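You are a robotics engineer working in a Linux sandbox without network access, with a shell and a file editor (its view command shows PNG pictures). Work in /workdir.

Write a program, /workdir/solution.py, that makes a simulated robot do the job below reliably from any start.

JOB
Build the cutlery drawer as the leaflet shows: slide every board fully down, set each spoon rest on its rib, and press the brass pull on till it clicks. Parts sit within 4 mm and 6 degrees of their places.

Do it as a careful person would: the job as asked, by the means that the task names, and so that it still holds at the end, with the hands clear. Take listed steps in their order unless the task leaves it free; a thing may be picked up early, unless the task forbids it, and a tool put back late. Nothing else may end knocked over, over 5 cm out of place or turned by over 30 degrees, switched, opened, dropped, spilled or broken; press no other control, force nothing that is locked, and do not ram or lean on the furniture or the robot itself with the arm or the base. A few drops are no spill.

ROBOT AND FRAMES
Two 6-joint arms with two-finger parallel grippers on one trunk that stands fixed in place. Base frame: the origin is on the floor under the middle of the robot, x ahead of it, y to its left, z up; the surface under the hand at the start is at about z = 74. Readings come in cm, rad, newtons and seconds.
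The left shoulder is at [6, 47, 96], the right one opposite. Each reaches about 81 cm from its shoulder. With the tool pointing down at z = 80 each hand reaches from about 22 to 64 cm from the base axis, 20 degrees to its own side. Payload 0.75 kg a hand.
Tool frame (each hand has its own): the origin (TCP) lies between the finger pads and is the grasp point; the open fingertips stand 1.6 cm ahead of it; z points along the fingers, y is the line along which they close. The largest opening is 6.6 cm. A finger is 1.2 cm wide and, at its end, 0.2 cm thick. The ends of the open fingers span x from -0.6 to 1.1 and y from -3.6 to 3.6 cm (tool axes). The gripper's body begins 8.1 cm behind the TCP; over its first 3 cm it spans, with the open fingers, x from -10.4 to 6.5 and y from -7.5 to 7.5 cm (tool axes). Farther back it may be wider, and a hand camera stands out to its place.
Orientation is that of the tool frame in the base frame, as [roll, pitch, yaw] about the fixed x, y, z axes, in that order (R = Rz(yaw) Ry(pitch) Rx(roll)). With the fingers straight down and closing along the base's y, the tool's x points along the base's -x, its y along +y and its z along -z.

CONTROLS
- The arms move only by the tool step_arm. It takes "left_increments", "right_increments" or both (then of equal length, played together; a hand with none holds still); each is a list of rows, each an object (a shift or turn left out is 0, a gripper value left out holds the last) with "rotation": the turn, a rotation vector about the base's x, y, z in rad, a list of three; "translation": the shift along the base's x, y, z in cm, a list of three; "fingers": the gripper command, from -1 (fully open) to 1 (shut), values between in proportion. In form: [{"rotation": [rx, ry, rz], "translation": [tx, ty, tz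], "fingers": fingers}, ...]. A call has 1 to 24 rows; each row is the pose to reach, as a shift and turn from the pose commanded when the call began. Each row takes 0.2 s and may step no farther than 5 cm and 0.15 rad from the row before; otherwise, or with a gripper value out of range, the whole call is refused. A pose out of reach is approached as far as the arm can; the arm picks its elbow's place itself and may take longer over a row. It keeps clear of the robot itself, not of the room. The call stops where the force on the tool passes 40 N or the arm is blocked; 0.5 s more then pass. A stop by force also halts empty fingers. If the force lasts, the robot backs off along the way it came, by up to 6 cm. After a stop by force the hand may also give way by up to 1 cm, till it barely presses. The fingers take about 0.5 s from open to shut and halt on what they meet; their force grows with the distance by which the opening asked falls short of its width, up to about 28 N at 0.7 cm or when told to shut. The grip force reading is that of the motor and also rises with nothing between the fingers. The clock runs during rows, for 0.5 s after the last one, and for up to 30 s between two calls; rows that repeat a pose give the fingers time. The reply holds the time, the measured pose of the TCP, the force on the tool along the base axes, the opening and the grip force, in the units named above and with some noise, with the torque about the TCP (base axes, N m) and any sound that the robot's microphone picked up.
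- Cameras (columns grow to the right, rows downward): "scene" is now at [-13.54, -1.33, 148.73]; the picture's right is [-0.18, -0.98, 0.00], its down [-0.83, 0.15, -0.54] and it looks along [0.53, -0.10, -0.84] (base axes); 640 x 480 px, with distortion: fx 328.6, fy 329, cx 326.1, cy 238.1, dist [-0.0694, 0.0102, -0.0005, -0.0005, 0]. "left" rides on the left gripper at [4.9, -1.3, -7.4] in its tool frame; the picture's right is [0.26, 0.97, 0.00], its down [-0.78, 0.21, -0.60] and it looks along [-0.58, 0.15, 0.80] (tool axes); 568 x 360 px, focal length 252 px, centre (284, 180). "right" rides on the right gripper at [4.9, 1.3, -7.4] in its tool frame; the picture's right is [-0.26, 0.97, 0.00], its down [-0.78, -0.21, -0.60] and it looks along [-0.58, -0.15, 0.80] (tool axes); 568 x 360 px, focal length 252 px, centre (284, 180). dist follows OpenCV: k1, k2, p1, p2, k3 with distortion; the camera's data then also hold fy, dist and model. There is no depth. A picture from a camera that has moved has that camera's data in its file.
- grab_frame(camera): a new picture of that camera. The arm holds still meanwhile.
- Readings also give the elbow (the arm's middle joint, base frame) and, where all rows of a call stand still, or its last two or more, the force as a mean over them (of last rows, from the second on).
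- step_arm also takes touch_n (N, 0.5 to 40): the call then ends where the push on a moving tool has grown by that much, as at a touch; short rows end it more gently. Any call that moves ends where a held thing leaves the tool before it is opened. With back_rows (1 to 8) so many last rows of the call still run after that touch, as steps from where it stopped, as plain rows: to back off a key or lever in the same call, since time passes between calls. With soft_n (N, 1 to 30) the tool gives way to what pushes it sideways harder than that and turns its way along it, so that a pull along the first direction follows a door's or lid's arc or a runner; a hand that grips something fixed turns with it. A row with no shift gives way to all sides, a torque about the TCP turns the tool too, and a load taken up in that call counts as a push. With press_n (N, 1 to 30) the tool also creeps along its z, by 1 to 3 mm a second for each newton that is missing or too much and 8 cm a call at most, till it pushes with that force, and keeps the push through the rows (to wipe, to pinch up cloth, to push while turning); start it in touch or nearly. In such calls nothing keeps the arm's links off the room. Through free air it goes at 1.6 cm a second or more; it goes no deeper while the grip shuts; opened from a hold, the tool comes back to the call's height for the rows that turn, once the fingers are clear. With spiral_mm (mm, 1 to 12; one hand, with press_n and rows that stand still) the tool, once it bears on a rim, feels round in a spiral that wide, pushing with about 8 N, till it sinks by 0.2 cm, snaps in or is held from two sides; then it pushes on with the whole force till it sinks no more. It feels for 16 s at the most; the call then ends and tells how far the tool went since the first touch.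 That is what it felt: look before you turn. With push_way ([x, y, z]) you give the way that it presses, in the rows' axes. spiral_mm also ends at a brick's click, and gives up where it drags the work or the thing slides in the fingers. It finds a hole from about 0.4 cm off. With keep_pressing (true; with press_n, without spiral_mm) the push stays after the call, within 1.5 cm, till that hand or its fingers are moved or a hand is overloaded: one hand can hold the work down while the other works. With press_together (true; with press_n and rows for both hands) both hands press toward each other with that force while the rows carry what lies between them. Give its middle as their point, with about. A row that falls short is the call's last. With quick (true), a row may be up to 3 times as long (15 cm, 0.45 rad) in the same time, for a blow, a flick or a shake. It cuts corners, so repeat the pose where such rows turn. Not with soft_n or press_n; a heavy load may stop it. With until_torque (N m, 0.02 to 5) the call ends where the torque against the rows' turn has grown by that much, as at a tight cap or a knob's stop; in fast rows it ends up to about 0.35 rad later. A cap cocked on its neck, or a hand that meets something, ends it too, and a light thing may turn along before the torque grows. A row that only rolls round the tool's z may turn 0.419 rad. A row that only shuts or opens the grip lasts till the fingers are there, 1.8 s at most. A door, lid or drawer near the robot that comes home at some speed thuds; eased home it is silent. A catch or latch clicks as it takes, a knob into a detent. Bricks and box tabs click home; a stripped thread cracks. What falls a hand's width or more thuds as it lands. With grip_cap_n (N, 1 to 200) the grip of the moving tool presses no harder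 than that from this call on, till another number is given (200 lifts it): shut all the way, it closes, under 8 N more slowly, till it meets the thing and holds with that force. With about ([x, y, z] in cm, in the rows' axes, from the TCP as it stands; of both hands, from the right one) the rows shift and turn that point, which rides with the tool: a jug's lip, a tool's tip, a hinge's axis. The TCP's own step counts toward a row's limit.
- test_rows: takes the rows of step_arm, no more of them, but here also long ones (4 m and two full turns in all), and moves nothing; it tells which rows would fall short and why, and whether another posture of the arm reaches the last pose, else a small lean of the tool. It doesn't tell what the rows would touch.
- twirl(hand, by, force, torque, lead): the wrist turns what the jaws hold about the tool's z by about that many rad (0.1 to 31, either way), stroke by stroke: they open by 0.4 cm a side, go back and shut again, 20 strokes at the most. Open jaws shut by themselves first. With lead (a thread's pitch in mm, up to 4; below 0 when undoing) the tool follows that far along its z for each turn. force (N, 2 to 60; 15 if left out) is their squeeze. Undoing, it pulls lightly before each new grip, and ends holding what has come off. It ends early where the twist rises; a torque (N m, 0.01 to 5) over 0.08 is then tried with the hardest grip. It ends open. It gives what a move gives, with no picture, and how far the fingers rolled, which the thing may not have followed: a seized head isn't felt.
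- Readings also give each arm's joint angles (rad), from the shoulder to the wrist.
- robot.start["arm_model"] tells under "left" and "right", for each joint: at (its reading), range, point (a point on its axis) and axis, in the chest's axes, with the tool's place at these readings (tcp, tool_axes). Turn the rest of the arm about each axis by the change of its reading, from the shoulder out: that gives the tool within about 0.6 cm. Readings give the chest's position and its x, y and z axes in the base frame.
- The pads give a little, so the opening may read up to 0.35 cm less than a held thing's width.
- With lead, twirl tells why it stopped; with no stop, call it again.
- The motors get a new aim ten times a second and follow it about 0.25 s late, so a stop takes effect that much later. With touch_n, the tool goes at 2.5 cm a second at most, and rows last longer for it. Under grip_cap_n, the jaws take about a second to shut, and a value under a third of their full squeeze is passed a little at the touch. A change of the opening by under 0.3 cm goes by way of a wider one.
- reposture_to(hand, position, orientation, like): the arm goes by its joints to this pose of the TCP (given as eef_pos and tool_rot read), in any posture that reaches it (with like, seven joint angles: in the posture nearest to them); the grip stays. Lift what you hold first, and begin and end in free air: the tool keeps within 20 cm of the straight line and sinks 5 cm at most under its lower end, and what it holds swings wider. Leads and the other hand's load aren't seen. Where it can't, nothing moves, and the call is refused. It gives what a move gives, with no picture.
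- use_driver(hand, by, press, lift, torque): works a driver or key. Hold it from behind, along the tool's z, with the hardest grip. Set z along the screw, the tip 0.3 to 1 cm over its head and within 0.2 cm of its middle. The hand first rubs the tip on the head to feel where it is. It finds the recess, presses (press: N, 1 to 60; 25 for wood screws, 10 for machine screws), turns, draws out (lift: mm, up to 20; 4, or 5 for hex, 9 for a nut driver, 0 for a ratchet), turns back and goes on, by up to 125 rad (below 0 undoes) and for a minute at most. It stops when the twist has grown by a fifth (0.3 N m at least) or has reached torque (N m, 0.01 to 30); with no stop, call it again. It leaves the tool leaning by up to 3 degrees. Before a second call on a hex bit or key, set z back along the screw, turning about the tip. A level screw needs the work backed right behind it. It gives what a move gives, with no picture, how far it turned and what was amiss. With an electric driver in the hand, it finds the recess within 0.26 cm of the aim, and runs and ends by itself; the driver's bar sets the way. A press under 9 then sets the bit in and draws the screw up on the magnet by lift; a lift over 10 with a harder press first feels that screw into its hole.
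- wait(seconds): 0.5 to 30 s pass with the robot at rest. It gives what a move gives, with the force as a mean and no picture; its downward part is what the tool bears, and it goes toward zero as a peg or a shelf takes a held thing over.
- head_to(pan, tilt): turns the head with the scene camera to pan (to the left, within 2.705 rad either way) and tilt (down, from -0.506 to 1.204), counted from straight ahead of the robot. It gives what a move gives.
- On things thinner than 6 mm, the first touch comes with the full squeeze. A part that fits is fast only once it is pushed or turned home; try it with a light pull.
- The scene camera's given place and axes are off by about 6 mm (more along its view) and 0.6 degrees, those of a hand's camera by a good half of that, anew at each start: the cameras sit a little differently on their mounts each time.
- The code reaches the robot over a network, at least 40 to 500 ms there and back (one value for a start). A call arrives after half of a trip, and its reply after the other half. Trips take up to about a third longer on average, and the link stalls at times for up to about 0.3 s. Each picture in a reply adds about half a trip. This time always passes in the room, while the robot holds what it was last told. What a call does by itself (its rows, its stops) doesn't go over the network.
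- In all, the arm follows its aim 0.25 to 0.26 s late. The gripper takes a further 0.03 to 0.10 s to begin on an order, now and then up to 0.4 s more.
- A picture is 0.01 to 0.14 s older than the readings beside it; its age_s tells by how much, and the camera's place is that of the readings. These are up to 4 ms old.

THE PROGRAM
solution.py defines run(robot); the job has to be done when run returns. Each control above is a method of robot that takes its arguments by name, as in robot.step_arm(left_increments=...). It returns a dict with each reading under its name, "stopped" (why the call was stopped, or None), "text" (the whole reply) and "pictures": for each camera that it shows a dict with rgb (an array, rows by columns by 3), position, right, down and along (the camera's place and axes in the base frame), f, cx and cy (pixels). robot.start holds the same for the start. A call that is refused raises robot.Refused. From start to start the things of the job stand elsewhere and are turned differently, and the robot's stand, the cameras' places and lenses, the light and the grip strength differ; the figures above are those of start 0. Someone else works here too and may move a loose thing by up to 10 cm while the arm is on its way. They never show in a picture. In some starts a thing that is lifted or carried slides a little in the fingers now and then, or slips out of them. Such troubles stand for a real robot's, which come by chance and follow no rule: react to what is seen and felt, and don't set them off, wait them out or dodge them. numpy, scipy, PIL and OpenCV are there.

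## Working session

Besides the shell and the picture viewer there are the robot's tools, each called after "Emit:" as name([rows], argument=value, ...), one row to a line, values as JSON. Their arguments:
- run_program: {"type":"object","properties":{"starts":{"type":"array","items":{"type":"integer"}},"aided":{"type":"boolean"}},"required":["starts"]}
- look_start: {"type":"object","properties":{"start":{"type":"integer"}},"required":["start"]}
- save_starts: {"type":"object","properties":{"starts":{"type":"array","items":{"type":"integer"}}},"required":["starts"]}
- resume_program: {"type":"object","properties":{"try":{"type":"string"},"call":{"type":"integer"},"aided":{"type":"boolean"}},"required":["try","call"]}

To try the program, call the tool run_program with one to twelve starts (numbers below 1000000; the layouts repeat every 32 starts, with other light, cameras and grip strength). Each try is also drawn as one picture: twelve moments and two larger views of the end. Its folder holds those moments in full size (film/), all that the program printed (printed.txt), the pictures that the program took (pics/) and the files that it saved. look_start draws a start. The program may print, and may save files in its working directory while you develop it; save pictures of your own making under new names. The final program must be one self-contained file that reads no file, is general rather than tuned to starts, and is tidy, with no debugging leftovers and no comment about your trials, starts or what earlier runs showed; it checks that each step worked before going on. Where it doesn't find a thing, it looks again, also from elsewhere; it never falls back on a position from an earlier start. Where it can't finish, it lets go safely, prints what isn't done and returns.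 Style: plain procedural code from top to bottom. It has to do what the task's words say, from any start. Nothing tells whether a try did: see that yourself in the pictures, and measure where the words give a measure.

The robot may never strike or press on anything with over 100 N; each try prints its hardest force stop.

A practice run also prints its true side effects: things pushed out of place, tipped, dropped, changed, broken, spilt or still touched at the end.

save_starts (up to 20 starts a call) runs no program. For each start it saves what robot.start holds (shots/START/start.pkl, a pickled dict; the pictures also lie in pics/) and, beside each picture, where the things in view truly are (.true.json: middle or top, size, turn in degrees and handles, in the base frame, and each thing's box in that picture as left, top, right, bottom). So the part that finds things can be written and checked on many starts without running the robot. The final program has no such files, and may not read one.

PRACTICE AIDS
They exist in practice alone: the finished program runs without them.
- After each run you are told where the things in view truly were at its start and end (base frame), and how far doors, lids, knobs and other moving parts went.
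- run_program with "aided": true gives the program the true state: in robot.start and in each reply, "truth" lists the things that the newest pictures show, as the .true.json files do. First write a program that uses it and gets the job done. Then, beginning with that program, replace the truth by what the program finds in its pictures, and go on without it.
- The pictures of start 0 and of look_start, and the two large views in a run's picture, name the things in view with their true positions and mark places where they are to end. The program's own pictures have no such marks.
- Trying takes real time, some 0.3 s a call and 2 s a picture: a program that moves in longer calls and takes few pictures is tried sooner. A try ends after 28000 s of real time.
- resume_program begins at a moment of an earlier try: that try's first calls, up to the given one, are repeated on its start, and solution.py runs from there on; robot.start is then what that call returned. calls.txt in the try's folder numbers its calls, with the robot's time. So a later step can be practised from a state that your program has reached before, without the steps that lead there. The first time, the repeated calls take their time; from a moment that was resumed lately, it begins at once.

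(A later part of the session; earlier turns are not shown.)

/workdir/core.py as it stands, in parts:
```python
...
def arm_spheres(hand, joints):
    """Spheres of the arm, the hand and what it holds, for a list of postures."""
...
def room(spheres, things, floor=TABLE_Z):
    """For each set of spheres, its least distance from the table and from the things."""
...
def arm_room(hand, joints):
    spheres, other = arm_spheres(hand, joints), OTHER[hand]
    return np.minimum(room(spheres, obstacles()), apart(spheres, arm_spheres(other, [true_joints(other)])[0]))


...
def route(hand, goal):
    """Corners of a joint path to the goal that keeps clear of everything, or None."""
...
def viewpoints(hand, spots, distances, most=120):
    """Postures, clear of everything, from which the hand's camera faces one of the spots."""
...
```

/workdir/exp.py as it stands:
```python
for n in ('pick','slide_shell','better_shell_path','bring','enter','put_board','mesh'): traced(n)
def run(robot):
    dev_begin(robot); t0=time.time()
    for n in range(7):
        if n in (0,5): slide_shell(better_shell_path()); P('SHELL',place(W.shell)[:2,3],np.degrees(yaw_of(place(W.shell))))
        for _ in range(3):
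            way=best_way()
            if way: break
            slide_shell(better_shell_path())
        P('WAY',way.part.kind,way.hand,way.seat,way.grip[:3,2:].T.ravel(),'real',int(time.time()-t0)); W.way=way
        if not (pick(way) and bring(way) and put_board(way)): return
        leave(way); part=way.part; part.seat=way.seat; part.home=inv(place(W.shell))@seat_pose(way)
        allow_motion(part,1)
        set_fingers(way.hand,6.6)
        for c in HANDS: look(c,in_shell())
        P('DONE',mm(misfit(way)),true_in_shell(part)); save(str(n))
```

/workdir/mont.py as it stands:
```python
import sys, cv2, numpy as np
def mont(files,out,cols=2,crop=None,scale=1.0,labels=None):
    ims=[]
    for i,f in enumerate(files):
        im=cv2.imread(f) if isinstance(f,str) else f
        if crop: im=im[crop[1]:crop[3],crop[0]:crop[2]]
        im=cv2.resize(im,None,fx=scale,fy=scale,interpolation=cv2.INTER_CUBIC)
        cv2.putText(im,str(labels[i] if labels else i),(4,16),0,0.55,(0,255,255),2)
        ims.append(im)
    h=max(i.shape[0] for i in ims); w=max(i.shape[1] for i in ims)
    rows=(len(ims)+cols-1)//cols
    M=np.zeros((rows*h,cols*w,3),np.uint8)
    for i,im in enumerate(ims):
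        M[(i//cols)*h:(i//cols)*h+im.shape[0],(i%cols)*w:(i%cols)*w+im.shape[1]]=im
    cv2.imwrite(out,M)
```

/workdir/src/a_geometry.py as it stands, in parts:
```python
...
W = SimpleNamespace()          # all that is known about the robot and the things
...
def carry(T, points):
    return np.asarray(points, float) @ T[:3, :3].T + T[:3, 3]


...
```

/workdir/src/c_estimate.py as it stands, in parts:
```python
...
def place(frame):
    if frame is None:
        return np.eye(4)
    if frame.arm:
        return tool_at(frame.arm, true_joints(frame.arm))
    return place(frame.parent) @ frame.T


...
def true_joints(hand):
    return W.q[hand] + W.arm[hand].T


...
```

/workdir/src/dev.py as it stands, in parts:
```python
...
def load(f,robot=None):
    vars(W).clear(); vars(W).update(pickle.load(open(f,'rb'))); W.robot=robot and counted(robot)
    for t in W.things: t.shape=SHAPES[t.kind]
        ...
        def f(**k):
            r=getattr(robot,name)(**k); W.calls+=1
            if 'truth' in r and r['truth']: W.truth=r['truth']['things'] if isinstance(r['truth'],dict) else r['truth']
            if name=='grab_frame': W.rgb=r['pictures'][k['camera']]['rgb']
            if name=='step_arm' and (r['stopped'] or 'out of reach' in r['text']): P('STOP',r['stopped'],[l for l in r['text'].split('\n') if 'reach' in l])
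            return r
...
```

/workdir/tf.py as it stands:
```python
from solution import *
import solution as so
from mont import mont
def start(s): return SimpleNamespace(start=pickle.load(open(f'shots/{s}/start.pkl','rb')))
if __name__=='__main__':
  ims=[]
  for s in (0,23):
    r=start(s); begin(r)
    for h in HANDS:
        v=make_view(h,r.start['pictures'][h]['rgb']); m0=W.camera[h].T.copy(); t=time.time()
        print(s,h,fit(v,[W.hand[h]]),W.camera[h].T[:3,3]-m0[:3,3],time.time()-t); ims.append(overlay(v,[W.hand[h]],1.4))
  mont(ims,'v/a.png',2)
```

View /workdir/runs/026_start20/film.png

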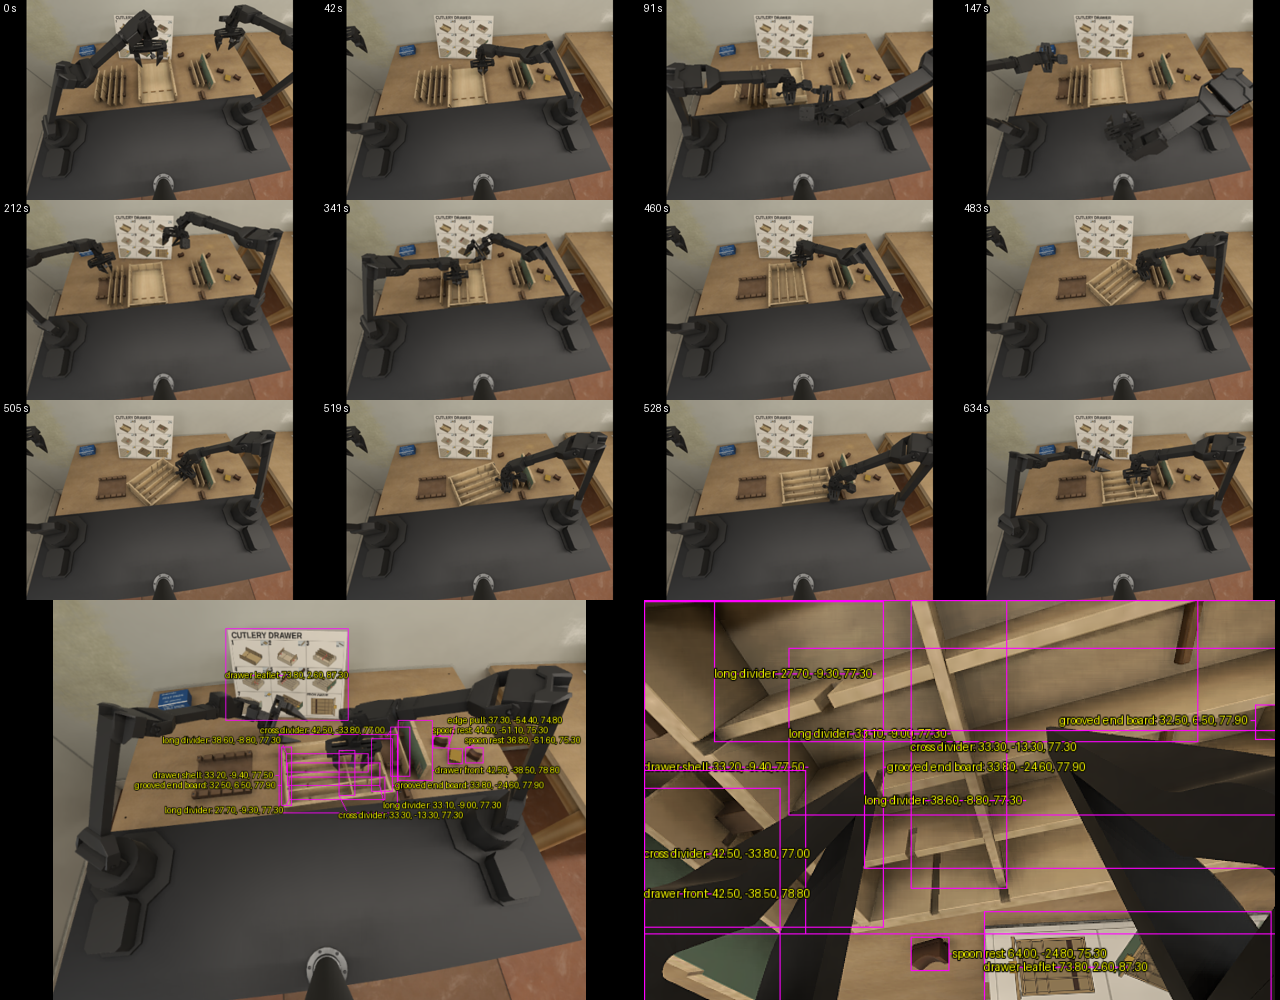

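```bash
cd /workdir && cut -c1-70 runs/026_start0/log.txt | head -40 | paste - - ; tail -n 12 runs/026_start0/calls.txt | cut -c1-120; cat > t10.py <<'EOF'
from tf import *
import sys
load('runs/026_start8/'+sorted(f for f in os.listdir('runs/026_start8') if f.startswith('look'))[-1])
print(true_joints('left'),true_joints('right'),arm_room('right',[true_joints('right')]))
t=time.time(); J=viewpoints('right',carry(place(W.way.part),[(0,0,0)]),(14,32),160); print(len(J),time.time()-t)
for q in J[:6]:
    t=time.time(); print(q,route('right',q) is not None,time.time()-t)
load('runs/026_start0/'+sorted(f for f in os.listdir('runs/026_start0') if f.startswith('look'))[-1])
S=arm_spheres('left',[true_joints('left')]); print([(t.kind,room(S,[(t.shape,place(t))]).round(1)) for t in W.things if room(S,[(t.shape,place(t))])<2], W.opening, place(W.hand['left'])[:3,3])
EOF
python t10.py
```

```text
[9]   look#5 scene S74 E81 E87 L81 L84 L88 C90 C89 r69 r61 r74 r67 F82	[9] better_shell_path -> ndarray cpu 6.4
[23]   look#8 left S73 E96 L65 L70 L77 s3.9	[27]   look#11 left S70 L81 s2.7
[33]   look#15 scene S78 s1.7	[33]   look#16 left S70 s2.9
[36]   look#18 scene S84 s2.1	[36]   look#19 left S69 s2.8
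[40]   look#21 scene S80 s2.6	[40]   look#22 left S75 s3.5
[42]   look#24 scene S82 s2.1	[42]   look#25 left S82 s3.0
[45]   look#27 scene S85 s4.4	[45]   look#28 left S72 s3.4
[48]   look#30 scene S83 s0.9	[48]   look#31 left S74 s1.9
[50]   look#33 scene S81 s0.8	[50]   look#34 left S75 s1.9
[53]   look#36 scene S78 s1.3	[53]   look#37 left S73 s3.2
[55]   look#39 scene S78 s0.7	[55]   look#40 left S74 s1.4
[57]   look#42 scene S79 s0.5	[57]   look#43 left S74 s1.2
[61]   look#46 left S58 s2.5	[61] slide_shell  -> None cpu 6.7
[61] SHELL [41.98 -2.37] 52.61104472983839	[61] WAY end board left 1 [ 0.   0.  -1.  -2.7  0.   4.2] real 73
[61] pick  -> False cpu 2.4	
35 52.6 s step_arm
36 52.8 s grab_frame
37 53.0 s grab_frame
38 54.8 s step_arm
39 54.9 s grab_frame
40 55.1 s grab_frame
41 57.0 s step_arm
42 57.1 s grab_frame
43 57.4 s grab_frame
44 58.8 s step_arm
45 61.4 s step_arm
46 61.5 s grab_frame
[ 0.92  0.83  0.89  0.04  1.11 -0.1 ] [ 1.02  0.39  1.76 -0.02  0.99 -1.46] [0.76]
26 0.1554713249206543
[ 0.39  0.29  1.84  1.04  0.95 -1.96] False 0.9451422691345215
[ 1.34  0.1   2.28 -1.57  0.77  0.77] False 1.0068223476409912
[ 1.38  0.06  1.98 -1.05  0.98 -0.69] False 0.8874359130859375
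[ 0.4   0.56  1.06  0.6   1.56 -1.58] False 0.9611799716949463
[0.33 0.25 1.96 1.31 1.03 0.05] False 1.2149105072021484
[ 0.23  0.58  1.27  0.87  1.45 -2.63] False 0.9633781909942627
[('shell', array([-1.]))] {'left': 3.82, 'right': 6.6} [32.53  4.26 80.04]
```

```bash
cd /workdir; wc -l src/*.py exp.py; cat mk.sh
```

```text
  174 src/a_geometry.py
  159 src/b_shapes.py
  143 src/c_estimate.py
  246 src/d_vision.py
   89 src/dev.py
   82 src/e_track.py
  222 src/f_motion.py
  226 src/g_plan.py
  103 src/h_skills.py
  195 src/i_seat.py
   16 exp.py
 1655 total
#!/bin/sh
cd /workdir; cat src/[a-y]_*.py > core.py
if [ "$1" = final ]; then cp core.py solution.py; else cat core.py src/dev.py ${1:-exp.py} > solution.py; fi
```

```bash
cd /workdir; cat src/a_geometry.py src/b_shapes.py src/c_estimate.py
```

```text
"""Builds the cutlery drawer with two soft arms.

One Kalman filter holds the errors of the arms and cameras and the pose of every part; it is fed by
fitting the parts' edges in the pictures. The shell is slid to where a hand reaches it well. One hand
brings a part over its place while the other watches, and the last millimetre is found by feel.
Lengths are in cm, angles in rad unless a name or a comment says degrees.
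"""
import itertools
from types import SimpleNamespace

import cv2
import numpy as np
from scipy import ndimage, sparse
from scipy.sparse.csgraph import dijkstra
from scipy.spatial.distance import cdist

W = SimpleNamespace()          # all that is known about the robot and the things
HANDS = ('left', 'right')
OTHER = {'left': 'right', 'right': 'left'}
TABLE_Z = 74.0
UP = np.array([0.0, 0.0, 1.0])


# ------------------------------------------------------------------ rigid motions

def rot(vector):
    return cv2.Rodrigues(np.array(vector, float))[0]


def rotvec(R):
    skew = np.array([R[2, 1] - R[1, 2], R[0, 2] - R[2, 0], R[1, 0] - R[0, 1]]) / 2
    sine, cosine = np.linalg.norm(skew), (np.trace(R) - 1) / 2
    if cosine < -0.99:
        return cv2.Rodrigues(np.array(R, float))[0].ravel()
    return skew * np.arctan2(sine, cosine) / max(sine, 1e-12)


def rot_x(a):
    return np.array([[1.0, 0, 0], [0, np.cos(a), -np.sin(a)], [0, np.sin(a), np.cos(a)]])


def rot_y(a):
    return np.array([[np.cos(a), 0, np.sin(a)], [0, 1.0, 0], [-np.sin(a), 0, np.cos(a)]])


def rot_z(a):
    return np.array([[np.cos(a), -np.sin(a), 0], [np.sin(a), np.cos(a), 0], [0, 0, 1.0]])


def pose(R=np.eye(3), p=(0, 0, 0)):
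    T = np.eye(4)
    T[:3, :3], T[:3, 3] = R, p
    return T


def shift(x=0.0, y=0.0, z=0.0):
    return pose(p=(x, y, z))


def flat(x, y, yaw, z=TABLE_Z):
    return pose(rot_z(yaw), (x, y, z))


def inv(T):
    return pose(T[:3, :3].T, -T[:3, :3].T @ T[:3, 3])


def carry(T, points):
    return np.asarray(points, float) @ T[:3, :3].T + T[:3, 3]


def nudge(step):
    return pose(rot(step[3:]), step[:3])


def offset(A, B):
    """Shift and turn that lead from pose A to pose B, in the axes of A."""
    D = inv(A) @ B
    return np.r_[D[:3, 3], rotvec(D[:3, :3])]


def between(A, B, share):
    return A @ nudge(offset(A, B) * share)


def yaw_of(T):
    return np.arctan2(T[1, 0], T[0, 0])


def wrap(angle):
    return (angle + np.pi) % (2 * np.pi) - np.pi


def adjoint(T):
    """Turns a small shift and turn in the axes of T into a twist about the base's origin."""
    R, A = T[:3, :3], np.zeros((6, 6))
    A[:3, :3] = A[3:, 3:] = R
    A[:3, 3:] = np.cross(T[:3, 3], R.T).T
    return A


def spread(cm, degrees):
    return np.r_[np.broadcast_to(cm, 3), np.radians(np.broadcast_to(degrees, 3))]


# ------------------------------------------------------------------ the arms

MIRROR = {'left': -1, 'right': 1}
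UPPER_ARM, ELBOW_KINK, FOREARM, WRIST_TO_TCP = np.hypot(30, 6), np.arctan2(6, 30), 30.0, 20.0
LONGEST = 59.9                 # shoulder to wrist, short of a straight elbow
JOINT_LOW = np.array([-2.9, -1.7, 0.1, -2.95, 0.25, -2.95])
JOINT_HIGH = np.array([2.9, 1.17, 2.95, 2.95, 2.12, 2.95])
DEAD_BAND = np.array([5, 12, 9, 1.5, 1, 5]) / 1000                 # what friction holds back
SAG = np.array([0, -21, -10, 0, 0, 0]) / 1000                       # how far the commands lie off, for the weight
PARKED = np.array([-0.1, -0.3, 1.7, 0, 1.5, 0])


def shoulder(hand):
    return np.array([6.0, -47.0 * MIRROR[hand], 96.0])


def links(hand, q):
    """Tool pose, elbow, wrist, and the axis of each joint."""
    s = MIRROR[hand]
    turret = rot_z(s * q[0])
    elbow = shoulder(hand) + turret @ rot_y(q[1] + ELBOW_KINK)[:, 2] * UPPER_ARM
    forearm = turret @ rot_y(q[1] + q[2])
    wrist = elbow + forearm[:, 2] * FOREARM
    rolled = forearm @ rot_z(s * q[3])
    R = rolled @ rot_y(q[4]) @ rot_z(s * q[5])
    axes = np.array([s * UP, turret[:, 1], turret[:, 1], s * forearm[:, 2], rolled[:, 1], s * R[:, 2]])
    return pose(R, wrist + R[:, 2] * WRIST_TO_TCP), elbow, wrist, axes


def tool_at(hand, q):
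    return links(hand, q)[0]


def joint_twists(hand, q, about=(0, 0, 0)):
    """Motion of the tool at the point given, for a small turn of each joint."""
    _, elbow, wrist, axes = links(hand, q)
    pivots = np.array([shoulder(hand)] * 2 + [elbow] + [wrist] * 3) - about
    return np.vstack([np.cross(pivots, axes).T, axes.T])


def joints_for(hand, T):
    """Joint angles for one or many tool poses, and about by how many cm each is within the arm's reach."""
    s = MIRROR[hand]
    wrist = T[..., :3, 3] - T[..., :3, 2] * WRIST_TO_TCP - shoulder(hand)
    far, out = np.linalg.norm(wrist, axis=-1), np.hypot(wrist[..., 0], wrist[..., 1])
    waist = np.arctan2(wrist[..., 1], wrist[..., 0])
    bend = np.arccos(np.clip((far ** 2 - UPPER_ARM ** 2 - FOREARM ** 2) / (2 * UPPER_ARM * FOREARM), -1, 1))
    lean = np.arctan2(out, wrist[..., 2]) - np.arctan2(FOREARM * np.sin(bend), UPPER_ARM + FOREARM * np.cos(bend))
    cw, sw, cp, sp = [f(angle)[..., None] for angle in (waist, lean + bend) for f in (np.cos, np.sin)]
    outward, sideways = cw * T[..., 0, :3] + sw * T[..., 1, :3], cw * T[..., 1, :3] - sw * T[..., 0, :3]
    across, ahead = cp * outward - sp * T[..., 2, :3], sp * outward + cp * T[..., 2, :3]
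    q = np.stack([s * waist, lean - ELBOW_KINK, bend + ELBOW_KINK, s * np.arctan2(sideways[..., 2], across[..., 2]),
                  np.arccos(np.clip(ahead[..., 2], -1, 1)), s * np.arctan2(ahead[..., 1], -ahead[..., 0])], -1)
    spare = 20 * np.minimum(q - JOINT_LOW, JOINT_HIGH - q).min(-1)
    return q, np.minimum(np.minimum(LONGEST - far, out - 12), spare)


def joints_near(hand, T, q):
    """Joint angles close to q that bring the tool to T, or as near as they can."""
    weight = np.array([1, 1, 1, 20, 20, 20.0])
    for _ in range(4):
        now = tool_at(hand, q)
        J = joint_twists(hand, q, now[:3, 3]) * weight[:, None]
        miss = np.r_[T[:3, 3] - now[:3, 3], rotvec(T[:3, :3] @ now[:3, :3].T)] * weight
        q = q + np.linalg.solve(J.T @ J + 0.5 * np.eye(6), J.T @ miss)
        q[2] = max(q[2], ELBOW_KINK + 0.12)
    return q


# ------------------------------------------------------------------ shapes
# Each part has its origin under its middle, x along its length and z up.

WOOD, RIB, STEEL, GREEN, WALNUT, BRASS, PAPER, ROBOT, TABLE = range(9)
ALBEDO = np.array([1.0, 0.55, 0.6, 0.5, 0.3, 0.8, 1.4, 0.12, 0.68])


def block(lower, upper):
    """Planes round the convex block between two quadrangles."""
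    lower, upper = np.array(lower, float), np.array(upper, float)
    middle = (lower + upper).mean(0) / 2
    faces = [lower, upper] + [np.array([lower[k - 1], lower[k], upper[k], upper[k - 1]]) for k in range(4)]
    planes = []
    for face in faces:
        normal = np.cross(face[2] - face[0], face[3] - face[1])
        normal *= np.sign(normal @ (face.mean(0) - middle)) / np.linalg.norm(normal)
        planes.append(np.r_[normal, normal @ face.mean(0)])
    return planes


def rectangle(x0, x1, y0, y1, z):
    return [(x0, y0, z), (x1, y0, z), (x1, y1, z), (x0, y1, z)]


def cuboid(x0, x1, y0, y1, z0, z1):
    return block(rectangle(x0, x1, y0, y1, z0), rectangle(x0, x1, y0, y1, z1))


def both(boxes, axis):
    """The boxes and their mirror images."""
    mirrored = [(*b[:2 * axis], -b[2 * axis + 1], -b[2 * axis], *b[2 * axis + 2:]) for b in boxes]
    return list(boxes) + mirrored


def corner_edges(full, grid):
    """All outer and inner edges of the filled cells of a grid."""
    edges, full = [], np.pad(full, 1).astype(int)
    for a in range(3):
        b, c = (a + 1) % 3, (a + 2) % 3
        f = full.transpose(a, b, c)
        code = f[:, :-1, :-1] + 2 * f[:, 1:, :-1] + 4 * f[:, :-1, 1:] + 8 * f[:, 1:, 1:]
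        code[~np.isin(code, (1, 2, 4, 8, 7, 11, 13, 14))] = 0
        for j, k in np.argwhere(code.any(0)):
            turns = np.flatnonzero(np.diff(code[:, j, k]))
            for first, last in zip(turns, turns[1:]):
                if code[first + 1, j, k]:
                    edge = np.zeros((2, 3))
                    edge[:, a], edge[:, b], edge[:, c] = grid[a][[first, last]], grid[b][j], grid[c][k]
                    edges.append(edge)
    return edges


def make_shape(pieces, materials, edges, boxes, grooves=()):
    boxes = np.array([b[:6] for b in boxes], float).reshape(-1, 3, 2)
    low, high = boxes[:, :, 0].min(0), boxes[:, :, 1].max(0)
    outline = []
    for box in boxes:
        ticks = [np.linspace(a, b, int((b - a) / 1.1) + 2) for a, b in box]
        points = np.stack(np.meshgrid(*ticks), -1).reshape(-1, 3)
        outline.append(points[((points == box[:, 0]) | (points == box[:, 1])).sum(1) >= 2])
    return SimpleNamespace(pieces=np.array(pieces, np.float32), materials=np.array(materials), boxes=boxes,
                           edges=np.array(edges, float).reshape(-1, 2, 3), low=low, high=high,
                           grooves=np.array(grooves, float).reshape(-1, 3, 2), outline=np.vstack(outline),
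                           middle=(low + high) / 2, radius=np.linalg.norm(high - low) / 2)


def solid(boxes, grooves=(), notches=()):
    """Shape made of boxes (x0, x1, y0, y1, z0, z1, material), with shadowy grooves and open notches cut out."""
    every = list(boxes) + list(grooves) + list(notches)
    grid = [np.unique(np.round([b[2 * a + k] for b in every for k in (0, 1)], 4)) for a in range(3)]
    centres = [(g[1:] + g[:-1]) / 2 for g in grid]
    cells = np.full([len(c) for c in centres], -1)
    for b in every:
        inside = [(centres[a] > b[2 * a]) & (centres[a] < b[2 * a + 1]) for a in range(3)]
        cells[np.ix_(*inside)] = b[6] if len(b) > 6 else -1
    edges, pieces, materials = corner_edges(cells >= 0, grid), [], []
    while (cells >= 0).any():
        low = np.argwhere(cells >= 0)[0]
        high, material = low + 1, cells[tuple(low)]
        for a in (2, 1, 0):
            while high[a] < cells.shape[a]:
                layer = [slice(*ends) for ends in zip(low, high)]
                layer[a] = high[a]
                if (cells[tuple(layer)] != material).any():
                    break
                high[a] += 1
        cells[tuple(slice(*ends) for ends in zip(low, high))] = -1
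        pieces.append(cuboid(*[grid[a][end[a]] for a in range(3) for end in (low, high)]))
        materials.append(material)
    return make_shape(pieces, materials, edges, boxes, grooves)


def spoon_rest():
    top = [(-2.3, 2.42), (-1.82, 2.6), (-1.2, 2.1), (-0.45, 1.82), (0.45, 1.82), (1.2, 2.1), (1.82, 2.6), (2.3, 2.42)]
    pieces = [cuboid(*b) for b in both([(-2.3, 2.3, 0.37, 1.2, 0, 0.65)], 1)]
    edges = [[(x, -1.2, z), (x, 1.2, z)] for x, z in top if abs(x) > 1.5]
    for (xa, za), (xb, zb) in zip(top, top[1:]):
        roof = [(xa, -1.2, za), (xb, -1.2, zb), (xb, 1.2, zb), (xa, 1.2, za)]
        pieces.append(block(rectangle(xa, xb, -1.2, 1.2, 0.65), roof))
        edges += [roof[:2], roof[2:]]
    for s in (-1, 1):
        edges.append([(-2.3, 1.2 * s, 0), (2.3, 1.2 * s, 0)])
        for x in (-2.3, 2.3):
            face = [(x, 1.2 * s, 2.42), (x, 1.2 * s, 0), (x, 0.37 * s, 0), (x, 0.37 * s, 0.65)]
            edges += list(zip(face, face[1:]))
    return make_shape(pieces, [WALNUT] * len(pieces), edges, [(-2.3, 2.3, -1.2, 1.2, 0, 2.6)])


def gripper(hand, opening):
    """The hand as it hides things from a camera, with the finger edges that its own camera sees."""
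    pieces, edges = [], []
    for s in (-1, 1):
        tip, root = [rectangle(x0, x1, s * (opening / 2 + inner), s * (opening / 2 + outer), z)
                     for x0, x1, inner, outer, z in FINGER]
        pieces.append(block(root, tip))
        pieces.append(cuboid(-2.7, 3.0, s * (opening / 2 + 0.6), s * (opening / 2 + 2.6), -8.2, -4.2))
        tip, root = np.array(tip), np.array(root)
        edges += [[tip[k], tip[k] + 0.55 * (root[k] - tip[k])] for k in (0, 2)] + [tip[:2]]
    pieces += [cuboid(-2.6, 2.8, -7.5, 7.5, -10.9, -8.1), cuboid(-3.2, 3.2, -3.2, 3.2, -23, -10.9),
               cuboid(-11, -3, -2.4, 2.4, -15, -10.3)]
    y = 1.5 * MIRROR[hand]
    pieces.append(cuboid(4.7, 7.0, y - 1.1, y + 1.1, -9.2, -6.8))
    return make_shape(pieces, [ROBOT] * len(pieces), edges, [(-11, 7, -7.5, 7.5, -23, 1.6)])


FINGER = ((-0.31, 0.69, 0.0, 0.18, 1.62), (-2.74, 2.13, 0.67, 3.19, -5.4))       # tip and root: x, x, inner y, outer y, z
FLOOR_Z = 0.9
END_X, CROSS_X, LONG_X, RIB_X = (-15.94, 15.34), (3.93, 9.45), -0.29, -9.35
LONG_Y, RIB_Y = (-5.46, 0.0, 5.46), (-8.25, -2.74, 2.74, 8.25)
SHAPES = {
    'shell': solid([(-17.4, 16.8, -10.68, 10.68, 0, FLOOR_Z, WOOD)]
                   + both([(-17.4, 16.8, 10.68, 11.9, 0, 7, WOOD), (16.8, 17.28, 11.16, 11.44, 2.3, 5.3, STEEL),
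                           (17.28, 17.4, 10.63, 11.93, 2.3, 5.3, STEEL)], 1)
                   + [(RIB_X - 0.3, RIB_X + 0.3, y - 1.6, y + 1.6, FLOOR_Z, 1.5, RIB) for y in RIB_Y],
                   both([(x - w, x + w, 10.68, 11.19, FLOOR_Z, 7)
                         for x, w in zip(END_X + CROSS_X, (0.49, 0.49, 0.34, 0.34))], 1)),
    'end board': solid([(-11, 11, -0.455, 0.455, 0, 6.1, WOOD)],
                       [(x - 0.34, x + 0.34, -0.455, -0.05, 0, 6.1) for x in LONG_Y]),
    'long divider': solid([(-15.45, 15.45, -0.31, 0.31, 0, 4.8, WOOD)],
                          [(x - LONG_X - 0.335, x - LONG_X + 0.335, -0.31, 0.31, 2.42, 4.8) for x in CROSS_X]),
    'cross divider': solid([(-11, 11, -0.31, 0.31, 0, 4.8, WOOD)],
                           [(x - 0.335, x + 0.335, -0.31, 0.31, 0, 2.42) for x in LONG_Y]),
    'spoon rest': spoon_rest(),
    'front': solid([(-13.4, 13.4, -0.75, 0.75, 0, 8.4, GREEN)]
                   + both([(9.8, 13.0, 0.75, 0.82, 2.2, 5.17, STEEL), (10.28, 12.22, 0.75, 1.35, 1.9, 5.17, STEEL)], 0),
                   both([(10.97, 11.53, 0.82, 1.35, 1.9, 5.0)], 0), [(-2.57, 2.57, -0.75, 0.75, 8.1, 8.4)]),
    'pull': solid([(-2.5, 2.5, -3.0, 1.0, 1.38, 1.6, BRASS), (-2.5, 2.5, -3.0, -2.78, 0.85, 1.38, BRASS)]
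                  + both([(-2.5, 2.5, 0.77, 1.0, 0, 1.38, BRASS)], 1)),
    'left rack': solid([(-7.7, 7.7, -9.55, 10.45, 0, 0.6, WALNUT)] + both([(6.3, 7.7, -9.55, 10.45, 0.6, 2, WALNUT)], 0)),
    'right rack': solid([(-6.7, 6.7, -6.75, 6.05, 0, 0.6, WALNUT)] + both([(5.3, 6.7, -6.75, 6.05, 0.6, 2, WALNUT)], 0)),
    'stand': solid([(-3.2, 3.2, -2.15, 2.15, 0, 0.4, WALNUT), (-3.0, 3.0, -0.5, 0.85, 0.4, 2.3, WALNUT)]),
    'leaflet': solid([(-21, 21, -0.2, 0.2, 0, 29.7, PAPER)]),
}
RACK_SLOTS = {'left rack': [('end board', 8.0), ('end board', 4.0), ('long divider', 0.0), ('long divider', -3.8),
                            ('long divider', -7.6)],
              'right rack': [('cross divider', 4.2), ('cross divider', 0.4)]}
LEAFLET_LEAN = pose(rot_x(np.radians(-26.5)))


# ------------------------------------------------------------------ the estimate
# A frame has a pose T in its parent (None: the base) and six entries in the filter for that pose's error.

def add_frame(parent, T, sigma, kind=None):
    size = len(W.cov)
    W.cov = np.pad(W.cov, (0, 6))
    W.cov[size:, size:] = np.diag(np.square(sigma))
    frame = SimpleNamespace(at=slice(size, size + 6), parent=parent, T=T, arm=None, kind=kind, shape=SHAPES.get(kind))
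    W.frames.append(frame)
    return frame


def place(frame):
    if frame is None:
        return np.eye(4)
    if frame.arm:
        return tool_at(frame.arm, true_joints(frame.arm))
    return place(frame.parent) @ frame.T


def place_in(frame, reference):
    return inv(place(reference)) @ place(frame)


def true_joints(hand):
    return W.q[hand] + W.arm[hand].T


def twist(frame):
    """How the frame moves with each entry of the filter."""
    if frame is None:
        return np.zeros((6, len(W.cov)))
    motion = twist(frame.parent)
    motion[:, frame.at] += joint_twists(frame.arm, true_joints(frame.arm)) if frame.arm else adjoint(place(frame))
    return motion


def twist_in(frame, reference):
    return np.linalg.solve(adjoint(place(frame)), twist(frame) - twist(reference))


def doubt(frame, reference):
    """Standard deviations of the frame's pose as seen from the reference, in its own axes."""
    J = twist_in(frame, reference)
    return np.sqrt(np.diag(J @ W.cov @ J.T))


def correct(step):
    for frame in W.frames:
        frame.T = frame.T + step[frame.at] if frame.arm else frame.T @ nudge(step[frame.at])


def snapshot():
    return W.cov.copy(), [(frame, frame.parent, frame.T) for frame in W.frames]


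def restore(state):
    W.cov, W.frames = state[0].copy(), [frame for frame, _, _ in state[1]]
    for frame, parent, T in state[1]:
        frame.parent, frame.T = parent, T


def loosen(frame, sigma, about=np.eye(4), upright=False):
    """Allows that the frame has moved by sigma: about a place in it, or (upright) along the base's axes."""
    motion = adjoint(pose(place(frame)[:3, :3].T) if upright else about)
    W.cov[frame.at, frame.at] += motion @ np.diag(np.square(sigma)) @ motion.T


def fade(frame, home, kept, sigma):
    """Keeps only a part of what is known of how the frame strays from its home, which it does by sigma."""
    frame.T = home @ nudge(offset(home, frame.T) * kept)
    W.cov[frame.at] *= kept
    W.cov[:, frame.at] *= kept
    loosen(frame, sigma * np.sqrt(1.002 - kept ** 2))


def put(frame, parent, T, sigma, upright=False):
    """Forgets what was known of the frame's pose."""
    frame.parent, frame.T = parent, T
    W.cov[frame.at], W.cov[:, frame.at] = 0, 0
    loosen(frame, np.asarray(sigma) + 1e-5, upright=upright)


def attach(frame, parent):
    change = np.eye(len(W.cov))
    change[frame.at] = twist_in(frame, parent)
    W.cov = change @ W.cov @ change.T
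    frame.T, frame.parent = place_in(frame, parent), parent
    loosen(frame, np.full(6, 1e-4))


def constrain(frame, reference, T, sigma):
    """Takes in that the frame lies at T in the reference, within sigma."""
    J = twist_in(frame, reference)
    gain = np.linalg.solve(J @ W.cov @ J.T + np.diag(np.square(sigma)), J @ W.cov).T
    W.cov = W.cov - gain @ J @ W.cov
    correct(gain @ offset(place_in(frame, reference), T))


def read(reply):
    """Takes in the readings of a reply. What the joints' offsets don't explain of a hand's pose fades as it moves."""
    W.reply = reply
    for hand in HANDS:
        roll, pitch, yaw = reply[hand + '_tool_rot']
        T = pose(rot_z(yaw) @ rot_y(pitch) @ rot_x(roll), reply[hand + '_eef_pos'])
        q = joints_near(hand, T, np.delete(reply[hand + '_joint angles'], 2))
        moved = np.linalg.norm(q - W.q.get(hand, q))
        fade(W.hand[hand], np.eye(4), np.exp(-moved / 0.5 - min(moved, 0.02)), SLACK)
        W.q[hand], W.opening[hand] = q, max(reply[hand + '_gripper_width'], 0.0)


def camera_pose(picture):
    left, _, right = np.linalg.svd(np.array([picture['right'], picture['down'], picture['along']], float).T)
    return pose(left @ right, picture['position'])


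def begin(robot):
    start = robot.start
    vars(W).clear()
    vars(W).update(robot=robot, cov=np.zeros((0, 0)), frames=[], things=[], q={}, opening={}, arm={}, hand={},
                   camera={}, lens={}, held={}, aim={}, friction={}, friction_cov={},
                   random=np.random.default_rng(0))
    for hand in HANDS:
        W.arm[hand] = add_frame(None, np.zeros(6), np.array([10, 15, 20, 22, 33, 30]) / 1000)
        W.arm[hand].arm = hand
        W.hand[hand] = add_frame(W.arm[hand], np.eye(4), SLACK)
        W.held[hand], W.friction[hand] = None, np.stack([np.zeros(6), DEAD_BAND], 1)
        W.friction_cov[hand] = np.array([np.diag([0.01, 0.35 * band]) ** 2 for band in DEAD_BAND])
    read(start)
    for hand in HANDS:
        W.aim[hand] = tool_at(hand, W.q[hand])
        mount = inv(W.aim[hand]) @ camera_pose(start['pictures'][hand])
        W.camera[hand] = add_frame(W.hand[hand], mount, spread(0.25, 0.3))
    W.camera['scene'] = add_frame(None, camera_pose(start['pictures']['scene']), spread((0.5, 0.5, 0.9), 0.5))
    for name, picture in start['pictures'].items():
        K = np.array([[picture['f'], 0, picture['cx'] - 0.5], [0, picture.get('fy', picture['f']), picture['cy'] - 0.5],
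                      [0, 0, 1.0]])
        W.lens[name] = SimpleNamespace(K=K, size=picture['rgb'].shape[1::-1], dist=picture.get('dist'))


SLACK = spread(0.12, 0.25)
```

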